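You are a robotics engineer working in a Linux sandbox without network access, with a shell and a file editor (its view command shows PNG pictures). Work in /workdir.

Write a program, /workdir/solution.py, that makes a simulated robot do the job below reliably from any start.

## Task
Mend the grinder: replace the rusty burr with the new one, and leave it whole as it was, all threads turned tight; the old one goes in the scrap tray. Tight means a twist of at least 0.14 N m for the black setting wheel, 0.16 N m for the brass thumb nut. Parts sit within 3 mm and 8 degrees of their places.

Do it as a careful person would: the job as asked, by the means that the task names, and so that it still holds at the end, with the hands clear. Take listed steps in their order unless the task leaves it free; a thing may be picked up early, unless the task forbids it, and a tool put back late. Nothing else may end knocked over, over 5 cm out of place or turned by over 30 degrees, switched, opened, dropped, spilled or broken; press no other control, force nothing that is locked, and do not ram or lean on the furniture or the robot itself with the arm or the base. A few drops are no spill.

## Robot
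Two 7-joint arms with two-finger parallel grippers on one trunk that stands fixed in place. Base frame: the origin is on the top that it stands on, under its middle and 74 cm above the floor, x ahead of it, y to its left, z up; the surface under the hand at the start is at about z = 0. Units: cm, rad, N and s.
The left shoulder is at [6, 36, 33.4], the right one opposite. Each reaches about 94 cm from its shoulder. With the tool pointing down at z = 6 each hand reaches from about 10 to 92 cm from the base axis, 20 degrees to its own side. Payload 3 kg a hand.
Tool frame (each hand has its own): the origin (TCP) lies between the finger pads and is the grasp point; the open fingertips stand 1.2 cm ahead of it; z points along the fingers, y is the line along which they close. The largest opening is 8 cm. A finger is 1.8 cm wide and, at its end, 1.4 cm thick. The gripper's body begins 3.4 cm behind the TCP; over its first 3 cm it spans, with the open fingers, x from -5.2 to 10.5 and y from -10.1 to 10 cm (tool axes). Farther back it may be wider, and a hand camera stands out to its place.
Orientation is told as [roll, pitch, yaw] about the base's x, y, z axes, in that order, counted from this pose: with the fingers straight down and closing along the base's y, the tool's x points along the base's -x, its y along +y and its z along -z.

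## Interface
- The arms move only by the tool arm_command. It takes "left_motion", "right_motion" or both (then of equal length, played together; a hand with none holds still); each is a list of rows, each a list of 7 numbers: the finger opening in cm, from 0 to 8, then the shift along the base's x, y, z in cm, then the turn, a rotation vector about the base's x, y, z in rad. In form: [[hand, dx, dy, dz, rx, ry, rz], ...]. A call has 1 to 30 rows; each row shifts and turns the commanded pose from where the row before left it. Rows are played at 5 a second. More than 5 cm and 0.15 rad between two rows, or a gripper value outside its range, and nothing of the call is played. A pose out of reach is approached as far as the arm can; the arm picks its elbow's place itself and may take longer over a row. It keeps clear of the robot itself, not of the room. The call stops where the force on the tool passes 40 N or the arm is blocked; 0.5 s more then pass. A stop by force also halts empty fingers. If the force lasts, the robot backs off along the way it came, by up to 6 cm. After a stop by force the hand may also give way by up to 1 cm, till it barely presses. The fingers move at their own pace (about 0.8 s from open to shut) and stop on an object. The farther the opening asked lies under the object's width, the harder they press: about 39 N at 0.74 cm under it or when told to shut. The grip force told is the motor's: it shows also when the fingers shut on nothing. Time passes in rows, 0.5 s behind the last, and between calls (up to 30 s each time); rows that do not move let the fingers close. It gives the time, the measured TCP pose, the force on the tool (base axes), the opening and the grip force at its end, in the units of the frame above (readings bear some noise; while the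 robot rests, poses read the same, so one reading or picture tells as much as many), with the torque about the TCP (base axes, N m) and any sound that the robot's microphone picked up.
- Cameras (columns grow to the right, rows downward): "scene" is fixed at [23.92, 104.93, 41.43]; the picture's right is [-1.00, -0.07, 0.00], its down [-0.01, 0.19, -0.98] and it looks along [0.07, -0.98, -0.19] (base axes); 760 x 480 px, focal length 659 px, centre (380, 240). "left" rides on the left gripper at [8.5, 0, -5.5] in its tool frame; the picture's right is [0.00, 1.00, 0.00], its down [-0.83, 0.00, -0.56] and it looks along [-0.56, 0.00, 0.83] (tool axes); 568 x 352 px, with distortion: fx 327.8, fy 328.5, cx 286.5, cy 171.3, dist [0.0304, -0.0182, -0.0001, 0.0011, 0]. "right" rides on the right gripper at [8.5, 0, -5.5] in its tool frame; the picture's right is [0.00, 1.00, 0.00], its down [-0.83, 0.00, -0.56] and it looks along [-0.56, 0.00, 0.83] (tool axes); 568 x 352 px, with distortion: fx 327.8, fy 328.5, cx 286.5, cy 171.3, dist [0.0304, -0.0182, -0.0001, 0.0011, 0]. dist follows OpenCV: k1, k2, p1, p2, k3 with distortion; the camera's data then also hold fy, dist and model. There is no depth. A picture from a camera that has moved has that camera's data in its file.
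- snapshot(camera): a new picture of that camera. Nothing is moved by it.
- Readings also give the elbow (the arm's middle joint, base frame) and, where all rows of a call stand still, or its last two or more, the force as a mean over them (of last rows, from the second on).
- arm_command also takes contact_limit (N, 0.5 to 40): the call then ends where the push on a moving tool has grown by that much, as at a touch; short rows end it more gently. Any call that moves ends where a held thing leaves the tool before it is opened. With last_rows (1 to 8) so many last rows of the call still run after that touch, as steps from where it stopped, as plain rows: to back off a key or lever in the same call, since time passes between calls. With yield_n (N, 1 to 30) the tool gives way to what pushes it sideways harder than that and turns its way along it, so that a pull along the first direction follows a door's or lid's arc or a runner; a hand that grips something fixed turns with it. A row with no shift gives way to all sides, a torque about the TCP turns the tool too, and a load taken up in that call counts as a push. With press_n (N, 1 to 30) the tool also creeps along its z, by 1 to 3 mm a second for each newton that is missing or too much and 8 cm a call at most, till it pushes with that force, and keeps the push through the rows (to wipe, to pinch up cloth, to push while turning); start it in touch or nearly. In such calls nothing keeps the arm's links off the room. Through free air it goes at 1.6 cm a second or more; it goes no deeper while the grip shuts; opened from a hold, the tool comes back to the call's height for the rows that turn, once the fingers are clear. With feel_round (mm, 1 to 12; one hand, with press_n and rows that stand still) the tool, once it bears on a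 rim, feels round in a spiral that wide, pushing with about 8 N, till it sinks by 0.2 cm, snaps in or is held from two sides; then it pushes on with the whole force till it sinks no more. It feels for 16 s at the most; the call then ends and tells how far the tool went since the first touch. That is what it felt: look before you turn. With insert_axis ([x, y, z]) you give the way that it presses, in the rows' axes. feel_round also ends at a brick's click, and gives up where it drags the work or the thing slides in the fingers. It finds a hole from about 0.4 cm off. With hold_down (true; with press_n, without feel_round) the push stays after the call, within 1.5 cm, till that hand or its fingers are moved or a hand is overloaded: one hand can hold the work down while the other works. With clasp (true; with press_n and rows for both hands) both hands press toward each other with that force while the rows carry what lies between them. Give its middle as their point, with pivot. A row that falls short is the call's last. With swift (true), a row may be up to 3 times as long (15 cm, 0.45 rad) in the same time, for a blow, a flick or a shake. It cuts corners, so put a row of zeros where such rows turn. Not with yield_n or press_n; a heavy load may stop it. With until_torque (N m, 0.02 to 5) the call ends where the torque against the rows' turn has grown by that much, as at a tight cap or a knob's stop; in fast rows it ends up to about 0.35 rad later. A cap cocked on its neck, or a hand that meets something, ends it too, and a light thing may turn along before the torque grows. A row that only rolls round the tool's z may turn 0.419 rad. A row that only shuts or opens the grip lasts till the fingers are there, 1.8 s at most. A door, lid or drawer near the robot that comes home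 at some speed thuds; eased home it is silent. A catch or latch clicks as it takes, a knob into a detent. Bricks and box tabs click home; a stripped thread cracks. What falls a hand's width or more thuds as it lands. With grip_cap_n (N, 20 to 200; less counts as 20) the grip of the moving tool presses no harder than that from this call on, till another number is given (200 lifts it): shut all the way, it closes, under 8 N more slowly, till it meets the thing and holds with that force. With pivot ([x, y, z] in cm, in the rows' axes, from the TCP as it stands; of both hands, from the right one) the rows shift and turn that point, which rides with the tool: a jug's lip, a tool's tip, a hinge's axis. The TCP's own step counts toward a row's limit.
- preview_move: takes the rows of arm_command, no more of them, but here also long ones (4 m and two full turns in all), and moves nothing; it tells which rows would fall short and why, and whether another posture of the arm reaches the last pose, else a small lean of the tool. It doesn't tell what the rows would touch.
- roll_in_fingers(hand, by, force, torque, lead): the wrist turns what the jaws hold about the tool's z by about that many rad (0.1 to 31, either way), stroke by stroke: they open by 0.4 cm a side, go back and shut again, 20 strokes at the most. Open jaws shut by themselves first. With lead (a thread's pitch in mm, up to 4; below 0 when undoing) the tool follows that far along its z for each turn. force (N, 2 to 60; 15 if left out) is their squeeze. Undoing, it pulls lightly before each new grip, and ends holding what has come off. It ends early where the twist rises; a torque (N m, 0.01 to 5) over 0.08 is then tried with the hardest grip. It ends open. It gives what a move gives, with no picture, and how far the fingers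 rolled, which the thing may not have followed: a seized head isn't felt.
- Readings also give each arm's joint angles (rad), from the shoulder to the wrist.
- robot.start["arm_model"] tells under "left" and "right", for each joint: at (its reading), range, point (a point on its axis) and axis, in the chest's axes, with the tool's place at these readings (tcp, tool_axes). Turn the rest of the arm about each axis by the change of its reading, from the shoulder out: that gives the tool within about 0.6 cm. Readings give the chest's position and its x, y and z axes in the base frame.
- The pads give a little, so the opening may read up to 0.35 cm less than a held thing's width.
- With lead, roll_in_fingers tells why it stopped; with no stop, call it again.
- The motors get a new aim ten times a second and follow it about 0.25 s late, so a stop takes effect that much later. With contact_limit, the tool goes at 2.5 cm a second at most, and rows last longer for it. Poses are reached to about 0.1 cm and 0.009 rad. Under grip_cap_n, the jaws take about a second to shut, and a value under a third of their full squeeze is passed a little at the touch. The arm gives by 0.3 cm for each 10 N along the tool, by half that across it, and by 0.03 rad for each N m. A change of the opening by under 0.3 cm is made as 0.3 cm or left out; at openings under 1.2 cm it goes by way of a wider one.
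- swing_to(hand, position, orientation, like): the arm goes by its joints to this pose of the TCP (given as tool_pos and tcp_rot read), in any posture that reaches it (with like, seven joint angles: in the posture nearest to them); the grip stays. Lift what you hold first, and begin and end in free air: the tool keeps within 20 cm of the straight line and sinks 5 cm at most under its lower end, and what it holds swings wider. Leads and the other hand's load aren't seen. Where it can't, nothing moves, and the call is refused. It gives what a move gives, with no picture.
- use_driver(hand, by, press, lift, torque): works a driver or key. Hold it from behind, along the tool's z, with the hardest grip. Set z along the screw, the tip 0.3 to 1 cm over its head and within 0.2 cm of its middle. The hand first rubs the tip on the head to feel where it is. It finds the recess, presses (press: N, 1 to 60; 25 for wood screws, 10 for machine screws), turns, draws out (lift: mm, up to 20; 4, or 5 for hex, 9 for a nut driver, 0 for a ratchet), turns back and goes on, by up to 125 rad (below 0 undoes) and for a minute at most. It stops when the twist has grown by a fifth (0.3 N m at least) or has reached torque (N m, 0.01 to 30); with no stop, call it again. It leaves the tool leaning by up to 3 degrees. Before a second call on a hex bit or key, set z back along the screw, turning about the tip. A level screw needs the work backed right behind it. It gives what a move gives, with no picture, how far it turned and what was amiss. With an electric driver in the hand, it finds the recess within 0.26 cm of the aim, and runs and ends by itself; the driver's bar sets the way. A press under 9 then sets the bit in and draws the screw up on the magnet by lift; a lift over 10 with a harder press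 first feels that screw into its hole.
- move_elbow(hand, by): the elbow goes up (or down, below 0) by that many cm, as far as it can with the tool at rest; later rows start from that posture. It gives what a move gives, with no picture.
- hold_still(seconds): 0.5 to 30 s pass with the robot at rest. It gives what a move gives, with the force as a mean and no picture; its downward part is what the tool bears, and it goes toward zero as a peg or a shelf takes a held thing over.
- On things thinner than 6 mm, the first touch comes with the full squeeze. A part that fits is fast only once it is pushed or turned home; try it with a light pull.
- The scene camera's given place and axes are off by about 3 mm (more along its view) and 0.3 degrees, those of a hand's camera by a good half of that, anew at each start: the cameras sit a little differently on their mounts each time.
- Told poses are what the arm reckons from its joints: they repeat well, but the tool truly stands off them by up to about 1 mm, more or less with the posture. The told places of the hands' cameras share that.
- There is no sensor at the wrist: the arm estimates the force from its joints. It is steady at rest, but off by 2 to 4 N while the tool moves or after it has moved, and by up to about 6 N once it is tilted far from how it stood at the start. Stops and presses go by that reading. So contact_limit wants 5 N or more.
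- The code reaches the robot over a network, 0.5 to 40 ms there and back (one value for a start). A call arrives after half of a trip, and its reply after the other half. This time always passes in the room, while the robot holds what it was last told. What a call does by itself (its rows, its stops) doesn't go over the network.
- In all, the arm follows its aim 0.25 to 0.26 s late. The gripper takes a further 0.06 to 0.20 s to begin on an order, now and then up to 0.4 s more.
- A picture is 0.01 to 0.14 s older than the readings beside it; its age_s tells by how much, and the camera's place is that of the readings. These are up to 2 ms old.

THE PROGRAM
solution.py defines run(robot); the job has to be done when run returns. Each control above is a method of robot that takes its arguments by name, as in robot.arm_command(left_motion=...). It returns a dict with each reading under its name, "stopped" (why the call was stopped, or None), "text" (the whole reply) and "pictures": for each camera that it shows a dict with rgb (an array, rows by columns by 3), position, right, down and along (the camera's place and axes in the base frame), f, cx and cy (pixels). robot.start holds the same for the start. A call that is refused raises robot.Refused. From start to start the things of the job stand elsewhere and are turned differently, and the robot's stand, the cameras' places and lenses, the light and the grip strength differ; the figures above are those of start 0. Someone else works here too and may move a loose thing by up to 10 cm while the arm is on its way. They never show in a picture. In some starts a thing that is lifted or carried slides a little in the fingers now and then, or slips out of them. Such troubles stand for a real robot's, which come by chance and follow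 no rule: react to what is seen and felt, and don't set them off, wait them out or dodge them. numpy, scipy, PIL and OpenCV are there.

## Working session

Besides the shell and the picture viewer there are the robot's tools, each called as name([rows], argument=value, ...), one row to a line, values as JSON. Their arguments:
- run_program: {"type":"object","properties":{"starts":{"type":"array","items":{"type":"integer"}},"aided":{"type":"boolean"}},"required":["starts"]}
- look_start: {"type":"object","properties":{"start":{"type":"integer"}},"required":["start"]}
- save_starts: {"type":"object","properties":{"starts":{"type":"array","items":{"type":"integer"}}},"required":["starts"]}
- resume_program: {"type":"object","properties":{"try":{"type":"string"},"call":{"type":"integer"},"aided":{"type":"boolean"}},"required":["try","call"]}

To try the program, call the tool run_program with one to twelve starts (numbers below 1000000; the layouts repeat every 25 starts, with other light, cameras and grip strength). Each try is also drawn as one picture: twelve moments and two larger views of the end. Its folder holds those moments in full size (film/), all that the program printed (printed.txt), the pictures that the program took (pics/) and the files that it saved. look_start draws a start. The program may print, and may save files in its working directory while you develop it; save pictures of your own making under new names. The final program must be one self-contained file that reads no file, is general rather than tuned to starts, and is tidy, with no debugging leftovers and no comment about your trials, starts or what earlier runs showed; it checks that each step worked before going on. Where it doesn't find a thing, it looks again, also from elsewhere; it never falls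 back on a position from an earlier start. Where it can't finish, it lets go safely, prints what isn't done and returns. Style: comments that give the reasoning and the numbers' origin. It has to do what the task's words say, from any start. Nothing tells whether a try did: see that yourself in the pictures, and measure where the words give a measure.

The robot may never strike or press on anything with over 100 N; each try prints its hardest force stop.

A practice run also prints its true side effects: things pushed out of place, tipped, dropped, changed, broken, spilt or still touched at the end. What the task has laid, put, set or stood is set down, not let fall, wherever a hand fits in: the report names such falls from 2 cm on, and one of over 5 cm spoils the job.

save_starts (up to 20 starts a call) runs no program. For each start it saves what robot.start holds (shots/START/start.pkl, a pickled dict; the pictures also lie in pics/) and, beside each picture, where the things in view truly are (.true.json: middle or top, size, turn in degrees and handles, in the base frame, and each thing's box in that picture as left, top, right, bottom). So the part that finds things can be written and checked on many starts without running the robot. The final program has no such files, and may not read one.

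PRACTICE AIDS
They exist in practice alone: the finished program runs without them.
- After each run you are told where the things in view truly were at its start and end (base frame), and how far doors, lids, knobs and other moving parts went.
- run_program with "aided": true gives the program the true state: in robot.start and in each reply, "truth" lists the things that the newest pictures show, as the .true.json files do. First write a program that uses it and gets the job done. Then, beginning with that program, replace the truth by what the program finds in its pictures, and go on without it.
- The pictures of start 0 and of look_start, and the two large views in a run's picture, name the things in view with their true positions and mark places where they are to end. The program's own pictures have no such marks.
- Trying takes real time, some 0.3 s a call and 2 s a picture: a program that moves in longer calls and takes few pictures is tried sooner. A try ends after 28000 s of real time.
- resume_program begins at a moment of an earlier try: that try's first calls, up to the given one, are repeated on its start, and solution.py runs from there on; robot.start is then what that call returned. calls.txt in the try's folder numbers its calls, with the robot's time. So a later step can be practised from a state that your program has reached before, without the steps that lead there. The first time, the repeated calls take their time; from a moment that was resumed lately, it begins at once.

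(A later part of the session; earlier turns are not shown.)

```bash
cd /workdir; sed -n 1,400p dev/src/e_job.py
```

```text
# ------------------------------------------------------------------------------------------------
# The job
# ------------------------------------------------------------------------------------------------

YAWS = np.arange(24) * TURN / 24
STRAIGHT_DOWN = np.radians(34)  # the lean at which a hand's camera looks straight down
TRIES = 16  # for bringing one part to one place; relays and rightings count too
SEEN = 0.4  # edges suit the right pose by 0.45 to 0.8, and bare table by under 0.35
LUMP = 0.5  # a part scores 0.6 or more as a lump, the table's grain and other things' edges under 0.4
KNOWN = 0.58  # edges and colour together, of a part that is searched for
FOUND = 0.75  # the merit that find() gives a thing in its right place is 0.85 or more


class Job:
    def __init__(self, robot):
        self.robot = robot
        self.arms = [Arm(robot, 'left'), Arm(robot, 'right')]
        self.grinder, self.tray, self.board = Thing('grinder', BODY), Thing('scrap tray', TRAY), Thing('board', BOARD)
        self.parts = make_parts()
        self.nut, self.crank, self.wheel, self.hopper, self.rusty, self.new = self.parts
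        self.table = None
        self.missing = []  # things that are to be searched for
        self.working = None  # the arm that is out over the table
        self.mechanic = None  # the arm that works on the stack from above

    def steps(self):
        stack = [self.nut, self.crank, self.wheel, self.hopper]
        yield 'find the things', self.survey
        for part in stack:
            yield f'take off the {part.name}', lambda part=part: self.bring(part, self.table_poses)
        yield 'put the rusty burr in the tray', lambda: self.bring(self.rusty, self.tray_poses)
        for part in [self.new] + stack[::-1]:
            yield f'put on the {part.name}' + ' tight' * (part.pitch > 0), lambda part=part: self.bring(part, self.shaft_poses)
        yield 'check the work', self.check

    def other(self, arm):
        return self.arms[arm is self.arms[0]]

    # -- where things are

    def restack(self):
        """Make the grinder's shape carry the parts that are on it, and give those their places."""
        self.grinder.shape = BODY
        for part in self.parts:
            if part.mounted:
                self.grinder.shape = self.grinder.shape.carrying(part.shape, part.seat + part.rise)
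                if self.grinder.place is not None:
                    part.stand(self.grinder.place + (part.seat + part.rise) * UP, self.grinder.yaw)

    def things(self, *but):
        """What is known to stand about."""
        away = self.missing + [arm.load for arm in self.arms]
        loose = [part for part in self.parts if not part.mounted and part not in away]
        return [thing for thing in (self.grinder, self.tray, self.board, *loose)
                if thing.place is not None and thing not in but]

    def on_floor(self, spots):
        """The spots, each at the level of what stands there."""
        spots = spots * [1, 1, 0]
        for thing, half, level in ((self.board, 4.6, 0.6), (self.tray, 5.2, 0.4), (self.grinder, 5.5, 7.04)):
            spots[np.abs((spots - thing.place) @ thing.turn)[:, :2].max(1) < half, 2] = level
        return spots

    def clutter(self, *but):
        """Points on all that stands about."""
        return np.vstack([thing.world(thing.shape.cloud) for thing in self.things(*but)] + [self.table.walls])

    def room(self, arm, opening, *but, load=None):
        balls = np.vstack([np.pad(self.clutter(*but, load), ((0, 0), (0, 1))), trunk_balls(arm, self.other(arm))])
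        return Room(arm, balls, opening, load)

    # -- moving about

    def travel(self, arm, goal):
        """Take the hand to a pose by a short way that is clear; False if there is none."""
        arm.raise_elbow()
        route = Route(arm, self.room(arm, arm.span if arm.load else arm.opening, load=arm.load), goal)
        for corners in itertools.chain(itertools.islice(route.plain(), 8), itertools.islice(route.winding(), 3)):
            legs = [arm.arc(a, b) for a, b in zip(corners, corners[1:]) if not a.near(b)]
            if legs and not arm.can_play(sum(legs, [])):
                continue
            for leg in legs:
                if not arm.play(leg):
                    raise Lost(f'the {arm.side} arm met something on its way')
                arm.raise_elbow()
            return True
        return False

    def travel_to_best(self, arm, poses, rise):
        """Go to above the first of the poses that can be reached, and give that pose."""
        for pose in poses[:12]:
            above = pose.at_height(rise(pose.tcp[2]))
            if self.travel(arm, above) and arm.can_play(arm.line(pose, 3.0)):
                return pose
        raise NoWay(f'the {arm.side} arm finds no way there')

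    def swing(self, arm, stations):
        """Take an empty hand, high up, through stations given as bearing and reach from its shoulder."""
        for bearing, reach in stations:
            if not self.travel(arm, arm.from_polar(reach, bearing, HIGH + 2, bearing)):
                raise Stuck(f'the {arm.side} arm cannot swing round')

    def rest(self, arm):
        """Swing an arm round, folded, and unfold it with its back to the grinder.

        The shoulder is much broader than deep, so that leaves the other hand the most room.
        """
        away = arm.outward * np.clip(np.pi + arm.outward * arm.bearing(self.grinder.place), 1.6, 2.4)
        ahead = -0.25 * arm.outward
        if abs(arm.reading('joint angles')[2]) > TURN / 4:  # the shoulder has its back to the hand, and would run out of range
            self.swing(arm, [(ahead, 60)])
            arm.stretch_out(ahead, HIGH + 2)
        self.swing(arm, [(ahead, 30), (away, 30)])
        arm.stretch_out(away, HIGH + 2)

    def use(self, arm):
        if arm is not self.working:
            self.rest(self.working)
            self.swing(arm, [(arm.bearing(arm.tcp), 30), (-0.25 * arm.outward, 30)])
            self.working = arm

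    # -- choosing how to hold and where to put

    @staticmethod
    def ranked(arm, rated):
        """The usable ones of (merit, pose) pairs, best first; less turning of the wrist breaks ties."""
        rated = [(merit - 0.15 * abs(pose.yaw - arm.pose.yaw), pose) for merit, pose in rated if merit > -np.inf]
        return [pose for _, pose in sorted(rated, key=lambda pair: -pair[0])]

    def stroke(self, arm, part):
        """The longest range of yaws through which the hand can turn a threaded part."""
        room = self.room(arm, part.opening, self.grinder)
        tcp = self.grinder.place + (part.seat + part.grip) * UP
        yaws = arm.middle_yaw(tcp) + np.linspace(-2.5, 2.5, 51)
        runs, count = ndimage.label([room.clearance(Pose(tcp, yaw)) > 1.0 for yaw in yaws])
        if not count:
            raise NoWay(f'there is no room to turn the {part.name}')
        return yaws[runs == np.argmax(np.bincount(runs)[1:]) + 1][[0, -1]]

    def rate_grasps(self, arm, part, for_shaft):
        """(merit, pose) pairs for gripping a part; for_shaft, only in ways with which it can go on there."""
        if part.mounted and part.pitch:  # best at the beginning of a stroke
            return [(-yaw, Pose(part.place + part.grip * UP, yaw)) for yaw in np.linspace(*self.stroke(arm, part), 5)]
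        under = self.grinder if part.mounted else self.board if apart(part.place, self.board.place) < 7 else None
        # The palm would meet the shaft's top, so a burr goes on and off it in a leaning hand.
        # Otherwise the hand leans only to keep away from something close by.
        leans = [part.lean] if part.mounted or for_shaft else [0.0, -0.3, 0.4, 0.8]
        rated = [] if part.fallen else self.rate_upright(arm, part, self.room(arm, part.opening, part, under), leans)
        if for_shaft:
            at_shaft = None
            for index, (merit, pose) in enumerate(rated):
                if part.holds or at_shaft is None:
                    part.hold(pose)
                    at_shaft = max(merit for merit, _ in self.rate_shaft(arm, part))
                rated[index] = min(merit, at_shaft) + 0.5 * merit, pose
        elif not rated and not part.mounted:
            rated = [(merit - 4, pose) for merit, pose in self.rate_anyhow(arm, part, self.room(arm, part.opening, under))]
        return rated

    @staticmethod
    def rate_upright(arm, part, room, leans):
        """Grasps of an upright part about its axis."""
        rated = []
        for lean, hold in itertools.product(leans, part.holds or YAWS):
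            on_board = 0.3 < part.place[2] < 1  # which has a rim
            height = max(part.grip, hand_depth(Pose(UP, 0.0, lean).turn[2]) + 0.25 * on_board)
            pose = arm.make_pose(part.place + height * UP, part.yaw - hold, lean)
            merit = room.merit(pose) - (3 + 2 * abs(lean)) * (lean != leans[0])
            if part.shape is CRANK:  # best squarely across the bar, with the knob away from the camera
                merit -= 4 * abs(wrap(hold, np.pi)) + 3 * (np.cos(hold) < 0)
            if merit > -np.inf:
                rated.append((merit, pose))
        return rated

    @staticmethod
    def rate_anyhow(arm, part, room, quarters=range(4), skews=(0.0, -0.25, 0.25, -0.5, 0.5)):
        """Grasps of a part as it lies, rated by how far leaning the other way then raises it.

        Gripped across its axis it goes from its side to upright, or from upside down to its side.
        Gripped by its ends it stays as it lies, but can be taken out of a tight place.
        """
        x, y, z = part.turn[:, 2]
        floor = part.world(part.shape.extremes)[:, 2].min()
        rated = []
        for quarter, askew in itertools.product(quarters, skews):
            yaw = np.arctan2(y, x) + quarter * TURN / 4 + askew
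            handles = part.handles if quarter % 2 == 0 or abs(z) > 0.95 else [part.shape.corners[0].mean(0) * UP]
            for handle, lean in itertools.product(handles, np.linspace(*LEANS, 19)):
                turn = Pose(UP, yaw, lean).turn
                tcp = part.world(handle) - 0.4 * turn[:, 2]  # toward the fingertips, where the hand is freer to lean
                lift = max(floor + hand_depth(turn[2]) + 0.15 * (floor > 0.3) - tcp[2], 0)
                pose = arm.make_pose(tcp + lift * UP, yaw, lean)
                merit = room.merit(pose) if lift < 0.35 else -np.inf
                if merit > -np.inf:
                    part.hold(pose)
                    merit -= 8 * max(landing_leans(part)[1][0], 0.2) + 0.5 * abs(lean - 0.3) + 4 * abs(askew) * (abs(z) < 0.95)
                    rated.append((merit, pose))
        return rated

    def seated(self, arm, part, yaw, height):
        """The pose in which the hand holds a part upright on the shaft's line, at that height."""
        lean = part.upright_lean()
        if part.holds:  # the part's own yaw counts, so the hand's follows from it
            ahead = Pose(UP, 0.0, lean).turn @ part.in_hand[1][:, 0]
            yaw = self.grinder.yaw - np.arctan2(ahead[1], ahead[0])
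        return arm.make_pose(self.grinder.place + height * UP - Pose(UP, yaw, lean).turn @ part.in_hand[0], yaw, lean)

    def rate_shaft(self, arm, part):
        room = self.room(arm, part.width + 1, self.grinder, load=part)
        poses = [self.seated(arm, part, yaw, part.seat + part.entry) for yaw in ([0.0] if part.holds else YAWS)]
        return [(min(room.merit(pose), room.merit(pose.shifted((SHAFT_TOP - part.seat - 6) * UP)) if part.lean else np.inf), pose)
                for pose in poses]

    def shaft_poses(self, arm, part):
        return self.ranked(arm, self.rate_shaft(arm, part))

    @staticmethod
    def landing(arm, part, spot, yaw, lean):
        """The pose in which the held part, or else the hand, just comes down to a spot."""
        turn = Pose(UP, yaw, lean).turn
        offset = np.append(turn[:2] @ part.in_hand[0], -max(part.depth(turn[2]), hand_depth(turn[2])))
        return arm.make_pose(spot - offset, yaw, lean)

    def tray_poses(self, arm, part):
        """A leaning hand is low at its back; so near the rim it leans less, and the burr rocks upright."""
        room = self.room(arm, part.width + 1, load=part)
        rated = []
        for lean in {round(np.clip(part.upright_lean(), 0, most), 2) for most in (0.0, 0.3, 0.55)}:
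            for yaw in self.tray.yaw + YAWS:
                pose = self.landing(arm, part, self.tray.place + 0.4 * UP, yaw, lean)
                rated.append((room.merit(pose) + lean, pose))
        return self.ranked(arm, rated)

    def table_poses(self, arm, part, heir=None):
        """Poses that stand a part on free table near the grinder, where the heir can take it up for the shaft."""
        heir = heir or (self.mechanic if not part.lean else arm)
        spots = self.table.cells[ndimage.binary_erosion(self.table.top, iterations=4)]
        away = lambda point: np.hypot(*(spots - point).T[:2])
        scores = 0.5 * np.minimum(self.table.gap(spots), 14) - 0.25 * np.maximum(away(self.grinder.place), 19)
        for user in {arm, heir}:
            scores -= 0.4 * np.maximum(np.abs(away(user.shoulder) - 50) - 12, 0)
        # The gripper is 21 cm long: count room up to 11 cm from all that stands about, and 14 from the robot.
        bounds = [(thing.world(thing.shape.cloud.mean(0)), np.ptp(thing.shape.cloud[:, 0]) / 2, 11) for thing in self.things(part)]
        bounds += [(np.zeros(3), 7, 14)] + [(user.shoulder, 11, 14) for user in self.arms]
        for middle, radius, plenty in bounds:
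            scores += np.where(away(middle) > radius + 5, 0.4 * np.minimum(away(middle) - radius, plenty), -np.inf)
        room, heirs_room = self.room(arm, part.opening, load=part), self.room(heir, part.opening, part)
        leans = np.unique(landing_leans(part)[0][:3 if part.tumbled else 1])
        retraced = heir is arm and abs(part.lean - leans[0]) < 0.1 and not part.tumbled  # taken up as it is put down
        rated, good = [], 0
        for index, lean in itertools.product(peaks(scores, spots, 70, 4.0), leans):
            poses = [self.landing(arm, part, spots[index], yaw, lean) for yaw in YAWS]
            handles = spots[index] + [pose.turn @ part.in_hand[1] @ part.handles[0] for pose in poses]  # the crank's is far out
            poses = self.ranked(arm, [(room.merit(pose), pose) for pose, gap in zip(poses, self.table.gap(handles)) if gap > 4])
            for _ in range(2 if retraced else 4):
                if poses:
                    outlook = 0.0 if retraced else self.outlook(heir, heirs_room, part, poses[0])
                    rated.append((scores[index] + room.merit(poses[0]) + outlook, poses[0]))
                    good += outlook > -4
                    poses = [pose for pose in poses if abs(pose.yaw - poses[0].yaw) > 0.7]
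            if good >= 12 * len(leans) or len(rated) >= 150:
                break
        return self.ranked(arm, rated)

    def outlook(self, arm, room, part, pose):
        """How upright a part that is let go of at a pose ends, and how well an arm could take it up.

        The third best grasp counts, as the robot may refuse some.
        """
        part = replace(part)
        part.follow(pose)
        bonus = 8 * part.tumbled - 3 * part.tilt  # less can be asked of a part that has fallen
        part.come_to_rest(part.place * [1, 1, 0])
        if part.fallen:
            rated = [(merit - 4, pose) for merit, pose in self.rate_anyhow(arm, part, room, (0, 2), (0.0,))]
        else:
            rated = self.rate_upright(arm, part, room, [part.lean])
        return sorted([-25.0] * 3 + [merit for merit, _ in rated])[-3] + bonus - 6 * part.tilt

    def choose(self, part, goal, barred):
        """The arm that takes a part on, its grasps, and where it puts the part.

        If no arm reaches both the part and the goal, one stands it down for the other;
        and a fallen part is stood up first.
        """
        first = self.working if part.lean else self.mechanic
        arms = sorted(self.arms, key=lambda arm: arm is not first)
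        for arm in arms if not part.fallen else ():
            if (arm, 'take') in barred or (arm, 'put') in barred or (goal == self.shaft_poses and not part.lean and arm is not first):
                continue
            grasps = self.ranked(arm, self.rate_grasps(arm, part, goal == self.shaft_poses))
            if grasps:
                part.hold(grasps[0])
                if goal(arm, part):
                    return arm, grasps, goal
        rated = {arm: self.rate_grasps(arm, part, False) for arm in arms if (arm, 'take') not in barred}
        if any(rated.values()):
            arm = max(rated, key=lambda arm: max([-np.inf] + [merit for merit, _ in rated[arm]]) + 3 * (arm is first))
            turn = Pose(UP, 0.0, part.lean).turn
            part.in_hand = -part.grip * turn[2], turn.T  # as it will be held once it stands elsewhere
            heirs = [heir for heir in arms[::-1] if (heir, 'put') not in barred and goal(heir, replace(part, tumbled=False))]
            heir = self.mechanic if self.mechanic in heirs or not heirs else heirs[0]
            return arm, self.ranked(arm, rated[arm]), lambda *how: self.table_poses(*how, heir)
        raise Stuck(f'no hand can get at the {part.name}')

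    # -- taking and putting

    def bring(self, part, goal):
        """Take a part from wherever it is to the goal, starting afresh when something is amiss."""
        barred = set()  # what the robot has refused, though the rough model of the arms allows it
        for _ in range(TRIES):
            try:
                self.recover(barred)
                if self.is_at(part, goal):
                    return
                arm, grasps, target = self.choose(part, goal, barred)
                self.use(arm)
                self.take(arm, part, grasps)
                barred -= {(arm, 'take') for arm in self.arms}
                if target == self.shaft_poses:
                    return self.put_on_shaft(arm, part)
                self.set_down(arm, part, target)
            except Lost as trouble:
                print(f'Trying again: {trouble}.')
                if isinstance(trouble, NoWay):
                    barred.add((self.working, 'put' if self.working.load else 'take'))
                elif trouble.thing and trouble.thing not in self.missing:
                    self.missing.append(trouble.thing)
        raise Stuck(f'the {part.name} did not get there in {TRIES} tries')

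    def is_at(self, part, goal):
        """Whether a part, as last seen, stands on the table or lies in the tray, if that is the goal."""
        if part.mounted or goal == self.shaft_poses:
            return False
        level = self.on_floor(part.place[None])[0, 2]
        return level == 0.4 if goal == self.tray_poses else level < 1 and not part.fallen

    def recover(self, barred):
        """Stand down what the hand still holds, and search for what is missing."""
        arm = self.working
        self.stand_down(arm, self.other(arm) if (arm, 'put') in barred else None)
        if self.missing:
            self.withdraw(arm)
        while self.missing:
            self.search(self.missing[-1])
            self.missing.pop()

    def withdraw(self, arm):
        """Open the fingers and lift them over the parts on the table, or over the stack if they are at it."""
        arm.open(min(max(arm.opening, arm.reading('width') + 1.0, 4.0), 8.0))
        at_shaft = self.grinder.place is not None and apart(arm.tcp, self.grinder.place) < 8 and arm.tcp[2] > self.hopper.seat
        arm.move(arm.pose.at_height(max(arm.pose.tcp[2], SHAFT_TOP + 4.2 if at_shaft else 9.0)), 1.5)

    def stand_down(self, arm, heir=None):
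        if arm.load:
            self.draw_off(arm)
            self.set_down(arm, arm.load, lambda *how: self.table_poses(*how, heir))

    def reach_for(self, arm, part, grasps):
        """Bring the open fingers round a part.  It may be moved at any time, so look till the last."""
        arm.open(part.opening)
        watched = self.grinder if part.mounted else part
        grasp = self.travel_to_best(arm, grasps, lambda z: max(z + 4, SHAFT_TOP + 4.2) if part.mounted else z + 6)
        place, turn = part.place, part.turn
        for rise in (arm.pose.tcp[2] - grasp.tcp[2], 0.0):
            if not rise and not arm.move(pose, 0.5, contact_limit=8) and arm.tcp[2] > pose.tcp[2] + 0.15:
                raise Lost(f'the fingers met something on their way to the {part.name}', part)
            if rise or not part.fallen:  # the fingers may hide a part that lies, and it need not be gripped exactly
                self.see(arm, watched)
            swing = Rotation.from_matrix(part.turn @ turn.T).as_rotvec()[2] * (not part.round)
            pose = Pose(part.place + turn_about(UP, swing) @ (grasp.tcp - place), grasp.yaw + swing, grasp.lean).at_height(grasp.tcp[2])
            if apart(pose.tcp, grasp.tcp) > 1.0 or abs(swing) > 0.25:
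                raise Lost(f'the {part.name} has moved')
            if rise:
                arm.move(pose.shifted(rise * UP))
        arm.settle(pose)

    def take(self, arm, part, grasps):
        self.reach_for(arm, part, grasps)
        part.hold(arm)
        if part.mounted and part.pitch:
            self.unscrew(arm, part)
        else:
            arm.grip(part)
        arm.load = part
        part.hold(arm)
        if not part.tumbled:
            part.in_hand[0][1] = 0.0  # the fingers have centred it
        if part.mounted:
            part.mounted = False
            self.restack()
            self.draw_off(arm)
        else:
            arm.shift(3 * UP)

    def draw_off(self, arm):
        """Lift the load till it is clear of the shaft, gently, for the grinder stands loose."""
        arm.load.follow(arm)
        rise = SHAFT_TOP + 1.3 - arm.load.place[2]
        if rise <= 0 or apart(arm.load.place, self.grinder.place) > 2:
```

```bash
cd /workdir; sed -n 400,767p dev/src/e_job.py
```

```text
        if rise <= 0 or apart(arm.load.place, self.grinder.place) > 2:
            return
        start = arm.pose
        for count in range(1, 13):
            if arm.move(arm.pose.at_height(start.tcp[2] + rise), 0.5, contact_limit=10):
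                return
            # A hole that is a millimetre off catches under the shaft's square: back off and try beside, in a spiral.
            arm.move(start.shifted(0.045 * np.sqrt(count) * heading(2.4 * count)).at_height(arm.tcp[2] - 0.3))
        raise Stuck(f'the {arm.load.name} sticks on the shaft')

    def set_down(self, arm, part, goal):
        pose = self.travel_to_best(arm, goal(arm, part), lambda z: z + 5)
        if goal == self.tray_poses:
            place = self.tray.place
            self.see(arm, self.tray)
            if apart(place, self.tray.place) > 1.0:
                pose = self.travel_to_best(arm, goal(arm, part), lambda z: z + 5)
        arm.move(pose.shifted(1.5 * UP))
        # Go down by feel, as the part may have slid; a stop well above the floor is tried again.
        up = pose.turn[2]
        beyond = np.clip(part.depth(up) - hand_depth(up) + 0.4, 0.0, 0.5)
        for _ in range(2):
            arm.move(pose.shifted(-beyond * UP), 0.2, contact_limit=6)
            if arm.tcp[2] < pose.tcp[2] + 0.4:
                break
        if arm.tcp[2] > pose.tcp[2] + 1.3:
            arm.shift(4 * UP)
            raise Lost(f'something is in the way of the {part.name}')
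        part.follow(arm)
        arm.release()
        arm.shift(6 * UP)
        part.come_to_rest(self.on_floor(part.place[None])[0])
        if part.tumbled:
            raise Lost(f'the {part.name} needs a fresh look', part)
        self.see(arm, part)

    def put_on_shaft(self, arm, part):
        self.travel_to_best(arm, self.shaft_poses(arm, part), lambda z: z + SHAFT_TOP + 1.3 - part.seat - part.entry)
        for _ in range(3):
            self.line_up(arm, part)
            if self.push_home(arm, part):
                break
            self.draw_off(arm)
        else:
            raise Lost(f'the {part.name} does not go on the shaft', part)
        part.follow(arm)
        if part is self.wheel and part.place[2] < part.seat + part.entry / 2:
            part.turn_over()
            part.hold(arm)
            raise Lost('the setting wheel slides over its thread, so it is upside down')
        arm.release()
        part.mounted, part.rise = True, part.entry
        self.restack()
        if part.pitch:
            self.screw_down(arm, part)
        self.withdraw(arm)

    def line_up(self, arm, part):
        """Hold the load's hole 0.5 cm over the shaft, judging both in the same picture."""
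        for gap in (0.9, 0.5):
            self.see_load(arm, part)
            goal = self.seated(arm, part, arm.pose.yaw, SHAFT_TOP + gap)
            if np.linalg.norm(goal.tcp - arm.tcp) > 2.0:
                raise Lost('the grinder has moved', self.grinder)
            arm.settle(Pose(goal.tcp, arm.pose.yaw + wrap(goal.yaw - arm.pose.yaw), goal.lean))

    def push_home(self, arm, part):
        """Lower the load along the shaft by feel; True once it is at its height."""
        part.follow(arm)
        home = arm.tcp[2] - (part.place[2] - self.grinder.place[2] - part.seat - part.entry)
        tip = home + SHAFT_TOP - part.seat - part.entry
        for _ in range(4):
            # Short rows where it may touch, at the tip and at its seat: a stop comes 0.25 s late.
            heights = [arm.pose.tcp[2]]
            while heights[-1] > home - 0.35:
                heights.append(heights[-1] - (0.4 if home + 0.9 < heights[-1] < tip - 0.5 else 0.15))
            arm.play([arm.pose.at_height(z) for z in heights], contact_limit=6)
            if arm.tcp[2] < home + 0.3:
                return True
            arm.feel_down(3 if part.lean else 2, 6)
            if arm.tcp[2] < home + 0.15:
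                return True
        return False

    # -- threads

    def turning_range(self, arm, part):
        """The yaws between which the open hand, now round the part, can really roll."""
        ends = []
        for end in self.stroke(arm, part):
            while abs(end - arm.pose.yaw) > 0.2 and not arm.can_play(arm.line(Pose(arm.pose.tcp, end), 3.0)):
                end -= 0.2 * np.sign(end - arm.pose.yaw)
            ends.append(end)
        if ends[1] - ends[0] < 0.8:
            raise NoWay(f'there is no room to turn the {part.name}')
        return ends

    def unscrew(self, arm, part):
        """Turn a part off its thread, stroke by stroke, and end holding it."""
        first, last = self.turning_range(arm, part)
        thread = part.entry / part.pitch * TURN
        base, turned = arm.pose.tcp[2] - part.rise, thread * part.rise / part.entry
        height = lambda angle: base + part.entry * min(angle / thread, 1.0)
        while turned < 2.5 * thread:
            arm.open(part.width + 1.0)
            arm.roll(first)
            arm.grip(part)
            turned += last - first
            arm.roll(last, height(turned) - arm.pose.tcp[2])
            part.rise = height(turned) - base
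            if turned > thread:
                # A 0.3 cm pull meets 7 N or more while the thread holds (the arm's give), else none.
                pull, z = arm.reading('ft_force')[2], arm.tcp[2]
                arm.shift(0.3 * UP)
                if pull - arm.reading('ft_force')[2] < 4.5 and arm.tcp[2] > z + 0.15:
                    part.place = np.append(part.place[:2], arm.tcp[2] - part.grip)
                    return
                arm.shift(-0.3 * UP)
        raise Stuck(f'the {part.name} does not come off its thread')

    def twist(self, arm, part, angle, squeeze, drop=0.0):
        """Turn a part on by an angle and give the twist at the end.

        The arm's estimate of the twist is off by up to 0.2 N m, but by the same amount as long as
        it rests; so the reading after the fingers have let go is taken from the one before.
        """
        arm.grip(part, squeeze)
        arm.roll(arm.pose.yaw - angle, -drop)
        loaded = arm.reading('moment')[2]
        arm.open(part.width + 1.0)
        return loaded - arm.reading('moment')[2]

    def screw_down(self, arm, part):
        self.see(arm, self.grinder)
        home = self.grinder.place + (part.seat + part.grip) * UP
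        arm.settle(Pose(home + part.rise * UP, arm.pose.yaw))
        last, first = self.turning_range(arm, part)
        thread = part.entry / part.pitch * TURN
        turned, twists = thread * (1 - part.rise / part.entry), []
        # A reading of the twist scatters by 0.06 N m, so ask for two that lie well over the mark.
        while sum(twist > (1.5 if len(twists) < 14 else 1.25) * part.tight for twist in twists) < 2:
            if turned > 2 * thread or len(twists) > 30:
                raise Lost(f'the {part.name} does not come tight on its thread')
            # Long strokes till a turn and a half before the seat, then shorter ones; the shortest once it resists.
            angle = 0.25 if twists else min(max(thread - 1.5 * TURN - turned, 1.2), first - last)
            if arm.pose.yaw - angle < last - 0.01:
                arm.roll(first)
            turned += angle
            drop = arm.pose.tcp[2] - home[2] - part.entry * max(0.9 - turned / thread, 0.0)
            twist = self.twist(arm, part, angle, part.squeeze if len(twists) < 7 else 60.0, drop)
            if twists or twist > 0.11:
                twists.append(twist)
            if len(twists) > 3 and np.mean(twists[-3:]) < 0.06:
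                twists = []  # a false alarm: it runs freely
        part.rise = 0.0
        self.restack()
        print(f'The {part.name} is tight, at {max(twists):.2f} N m.')

    # -- looking

    def see(self, arm, thing, view=None):
        """Look at a thing from where the hand is, and set its place right."""
        view, place, turn = view or arm.look(), thing.place, thing.turn
        others = self.things(thing)
        if arm.load:
            arm.load.follow(arm)
            others.append(arm.load)
        slack = slack_of(1.0, 0.0 if thing.round else 0.15)
        starts = [(place + shift, turn) for shift in grid((0, 0), 1.0, 0.5)]  # small rims are only met from close by
        if fit(thing, [view], slack, others) < SEEN and fit_best(thing, [view], starts, slack / 2, others) < SEEN:
            thing.place, thing.turn = place, turn
            raise Lost(f'the {thing.name} is not where it was', thing)
        self.restack()

    def see_load(self, arm, part):
        """Set right where the part sits in the fingers, and where the grinder stands under it."""
        view = arm.look()
        part.follow(arm)
        place, (x, y, _) = part.place, arm.turn.T
        # It cannot move sideways between the fingers; but it seems to, by as much as the camera sits off its told place.
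        sideways = 0.05 if arm is self.mechanic else 0.35
        slack = np.array([[*0.5 * x, 0, 0, 0], [*sideways * y, 0, 0, 0], *slack_of(0.0, 0.0 if part.round else 0.2)])
        tipping = 0.08 * np.append(np.cross(y, place - arm.tcp), y)
        # One picture cannot tell a slide along the fingers from one across them: a part that has slid is gripped anew.
        if fit(part, [view], np.vstack([slack, tipping])) < SEEN or np.linalg.norm(np.cross(part.place - place, y)) > 0.25:
            raise Lost(f'the {part.name} has slid in the fingers')
        part.follow(arm)
        fit(part, [view], slack)
        part.hold(arm)
        self.see(arm, self.grinder, view)

    def look_at(self, arm, point, distance, lean, swing=0.0):
        """A list of one picture with the point in its middle, or of none if the hand cannot get there."""
        room = self.room(arm, arm.opening)
        # The camera's place and line of sight in the tool's axes, from the task.
        target = np.array([8.5, 0, -5.5]) + distance * np.array([-0.56, 0, 0.83])
        rated = []
        for yaw, less in itertools.product(YAWS, (0.0, 0.3, -0.3)):
            pose = arm.make_pose(point - Pose(UP, yaw, lean - less).turn @ target, yaw, lean - less)
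            rated.append((room.merit(pose) - 5 * abs(less) - 0.7 * abs(abs(pose.yaw - arm.pose.yaw) - swing), pose))
        return next(([arm.look()] for pose in self.ranked(arm, rated)[:4] if self.travel(arm, pose)), [])

    def overviews(self, arm, near):
        """Pictures from above, one by one: of a place, and then of the table round it."""
        rings = near + np.vstack([circle(20, 0, count=8), circle(42, 0, count=12)])
        for station in (near, near, *rings[self.table.gap(rings) > 2]):
            yield from self.look_at(arm, station, 38, STRAIGHT_DOWN, 1.2 * (station is near))

    def search(self, thing):
        """Find a thing that has been moved or has fallen, with one hand's camera and then the other's."""
        if thing in self.parts and thing.mounted:
            thing = self.grinder
        near = thing.place * [1, 1, 0]
        if thing in self.parts and apart(near, self.grinder.place) < 2.5 and self.is_on_shaft(thing):
            return
        for arm in (self.working, self.other(self.working)):
            self.use(arm)
            if (self.search_part if thing in self.parts else self.search_stand)(arm, thing, near):
                return
        raise Stuck(f'the {thing.name} is nowhere to be seen')

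    def is_on_shaft(self, part):
        """Whether a part that slipped over the shaft has slid down it; the hand is still above."""
        view = self.working.look()
        part.stand(self.grinder.place + (part.seat + part.entry) * UP, part.yaw)
        edges = fit(part, [view], slack_of(0.15, 0.0 if part.round else 0.3, 0.3), [self.grinder])
        part.mounted, part.rise = edges > SEEN + 0.1 and colour_share(part, [view]) > 0.3, part.entry
        self.restack()
        return part.mounted

    def search_stand(self, arm, thing, near):
        """Find the grinder, the tray or the board; each looks alike from four sides."""
        yaw = thing.yaw
        views = []
        for view in self.overviews(arm, near):
            views.append(view)
            if find(thing, views, grid(near, 14, 1.5), level_turns(TURN / 4), self.things(thing)) > FOUND:
                thing.stand(thing.place, yaw + wrap(thing.yaw - yaw, TURN / 4))
                self.restack()
                return True
            thing.stand(near, yaw)
        return False

    def lumps(self, part, views, spots):
        """How much the pictures suggest that a part lies on each of the spots."""
        known = [other for other in self.parts if other.mounted or other in self.things(part)]
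        middles, found, seen = spots + 0.43 * part.width * UP, 0.0, 0.1
        for view in views:
            scores, shown = lump_scores(view, middles, part, known)
            shown *= ~view.hidden(middles, [self.grinder]) & ~self.table.hides(view.camera()[0], middles)
            found, seen = found + shown * scores, seen + shown
        return found / seen

    def search_part(self, arm, part, near):
        """Find a loose part: go over each lump on the table that is no known thing, and see if it is that."""
        spots = grid(near, 60, 0.5)
        beside = np.abs((spots - self.grinder.place) @ self.grinder.turn)[:, :2].max(1)
        possible = (self.table.gap(spots) > 0.5) & (np.abs(beside - 6) > 0.8)  # not in a wall, nor on the grinder's edge
        for post, radius in [(np.zeros(3), 5)] + [(other.shoulder, 9) for other in self.arms]:
            possible &= np.hypot(*(spots - post).T[:2]) > radius
        spots, views = self.on_floor(spots[possible]), []
        for view in self.overviews(arm, near):
            views.append(view)
            scores = self.lumps(part, views, spots)
            for spot in [spots[index] for index in peaks(scores, spots, 2, part.width) if scores[index] > LUMP]:
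                close = sum((self.look_at(arm, spot + UP, 18, lean) for lean in (STRAIGHT_DOWN, 0.0)), [])
                about = np.linalg.norm(spots - spot, axis=1) < 0.7 * part.width
                again = self.lumps(part, close + views[-1:], spots[about])
                if close and again.max() > LUMP and self.identify(part, close, spots[about][np.argmax(again)]):
                    return True
                spots = spots[~about]
        return False

    def identify(self, part, views, spot):
        """Whether the lump on a spot is that part; if so, note how it lies."""
        for view in views:
            view.blank_edges(self.things(part))
        trial = replace(part)
        propped = np.linalg.norm(self.clutter(part) - spot, axis=1).min() < np.ptp(part.shape.cloud[:, 0])
        edges = recognise(trial, views, spot, self.things(part, self.tray, self.board), bool(propped))
        if edges < SEEN or edges + 0.3 * colour_share(trial, views) < KNOWN:
            return False
        # The wheel's faces look alike, so they are taken to point as they last did; the nut's hole is underneath.
        if ((part is self.wheel and trial.turn[:, 2] @ part.turn[:, 2] < 0)
                or (part is self.nut and trial.round and shows_hole(trial, views) != trial.fallen)):
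            trial.turn_over()
        part.place, part.turn = trial.place, trial.turn
        return True

    def survey(self):
        """Photograph the table with both hands from high up, and from further stations till all is found."""
        for arm in self.arms:
            arm.opening = 8.0
            arm.move(arm.pose.at_height(HIGH))
        stations = [(30, 24, HIGH, 0.15, 0.17), (26, 15, 40, 0.0, STRAIGHT_DOWN),  # x, y, z, yaw and lean of the left hand
                    (38, 30, HIGH, 0.6, 0.4), (40, 16, HIGH, -0.3, 0.3), (30, 18, 40, 0.4, 0.4)]
        views = []
        for count, (x, y, z, yaw, lean) in enumerate(stations):
            for arm in sorted(self.arms, key=lambda arm: -arm.outward * arm.tcp[1]):  # the one with the freer way first
                arm.play(arm.arc(arm.pose, Pose(np.array([x, arm.outward * y, z], float), arm.outward * yaw, lean)))
            views += [arm.look() for arm in self.arms]
            if count and self.read_survey(views):
                break
        else:
            raise Stuck('the grinder, the tray and the board of spares do not all show')
        # Turning the hand needs the arm half stretched, so the one farther from the grinder works on it.
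        self.mechanic = min(self.arms, key=lambda arm: abs(apart(arm.shoulder, self.grinder.place) - 56))
        self.rest(self.other(self.mechanic))
        self.working = self.mechanic
        if not self.calibrate(self.mechanic):
            self.search(self.grinder)
            self.use(self.mechanic)
            if not self.calibrate(self.mechanic):
                raise Stuck('the grinder does not show where it was found')

    def read_survey(self, views):
        """Place the things by the pictures; True if the three large ones show well."""
        self.table = Table(views)
        stands = self.grinder, self.tray, self.board
        self.grinder.shape = BODY.carrying(HOPPER, self.hopper.seat).carrying(NUT, self.nut.seat)
        merits = [find(thing, views, self.table.places(2), level_turns(TURN / 4), stands[:count])
                  for count, thing in enumerate(stands)]
        self.restack()
        self.find_crank_side(views)
        on_board = [(place, np.eye(3)) for place in grid(self.board.place, 4.2, 0.7, 0.6)]
        self.missing = [self.new] * int(fit_best(self.new, views, on_board, slack_of(0.6), [self.grinder]) < SEEN)
        self.table.wall_in(self.things(), [(0, 0)] + [arm.shoulder for arm in self.arms])
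        return min(merits) > FOUND

    def find_crank_side(self, views):
        """The body looks alike from four sides; its yaw is to be that of the side with the crank."""
        poses = [(self.grinder.place, turn @ self.grinder.turn) for turn in level_turns(TURN, TURN / 4)]
        fit_best(self.grinder, views, poses, slack_of(0.2, 0.03))
        self.restack()

    def calibrate(self, arm):
        """Look at the grinder from all round; True if the views agree, which they do only with the camera's true mount."""
        first, last = self.stroke(arm, self.nut)
        views = []
        for z, share in ((27, 0.75), (27, 0.25), (21, 1.0), (21, 0.5), (21, 0.0)):
            if self.travel(arm, Pose(self.grinder.place + z * UP, first + share * (last - first))):
                views.append(arm.look())
        for size in (1.0, 0.3):
            if not views or fit(self.grinder, views, slack_of(size, size / 5), learn_mount=True) < SEEN - 0.1 * size:
                arm.mount[:] = 0.0
                return False
        self.restack()
        return True

    def inspect(self, arm):
        """Look the stack over from two sides, and give the angle by which the crank is out of line."""
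        arm.open(8.0)
        views = sum((self.look_at(arm, self.wheel.place, 24, 0.0, swing) for swing in (0.0, 1.5)), [])
        if fit(self.grinder, views, slack_of(0.3, 0.05)) < SEEN:
            raise Stuck('the grinder does not look whole')
        stack = [part for part in self.parts if part.mounted]
        self.grinder.shape = BODY  # its yaw is to come from the body alone
        fit(self.grinder, views, slack_of(0.05, 0.04), stack)
        self.restack()
        for part in (self.hopper, self.nut, self.crank):  # the burr and the wheel lie hidden under these
            quality = fit(part, views, slack_of(0.02, 0.0 if part.round else 0.2, 0.4), stack)
            if quality < SEEN or abs(part.place[2] - part.seat) > 0.3:  # the task allows 3 mm
                raise Stuck(f'the {part.name} does not sit in its place')
        askew = wrap(self.crank.yaw - self.grinder.yaw)
        self.restack()
        return askew

    def straighten_crank(self, arm, askew):
```

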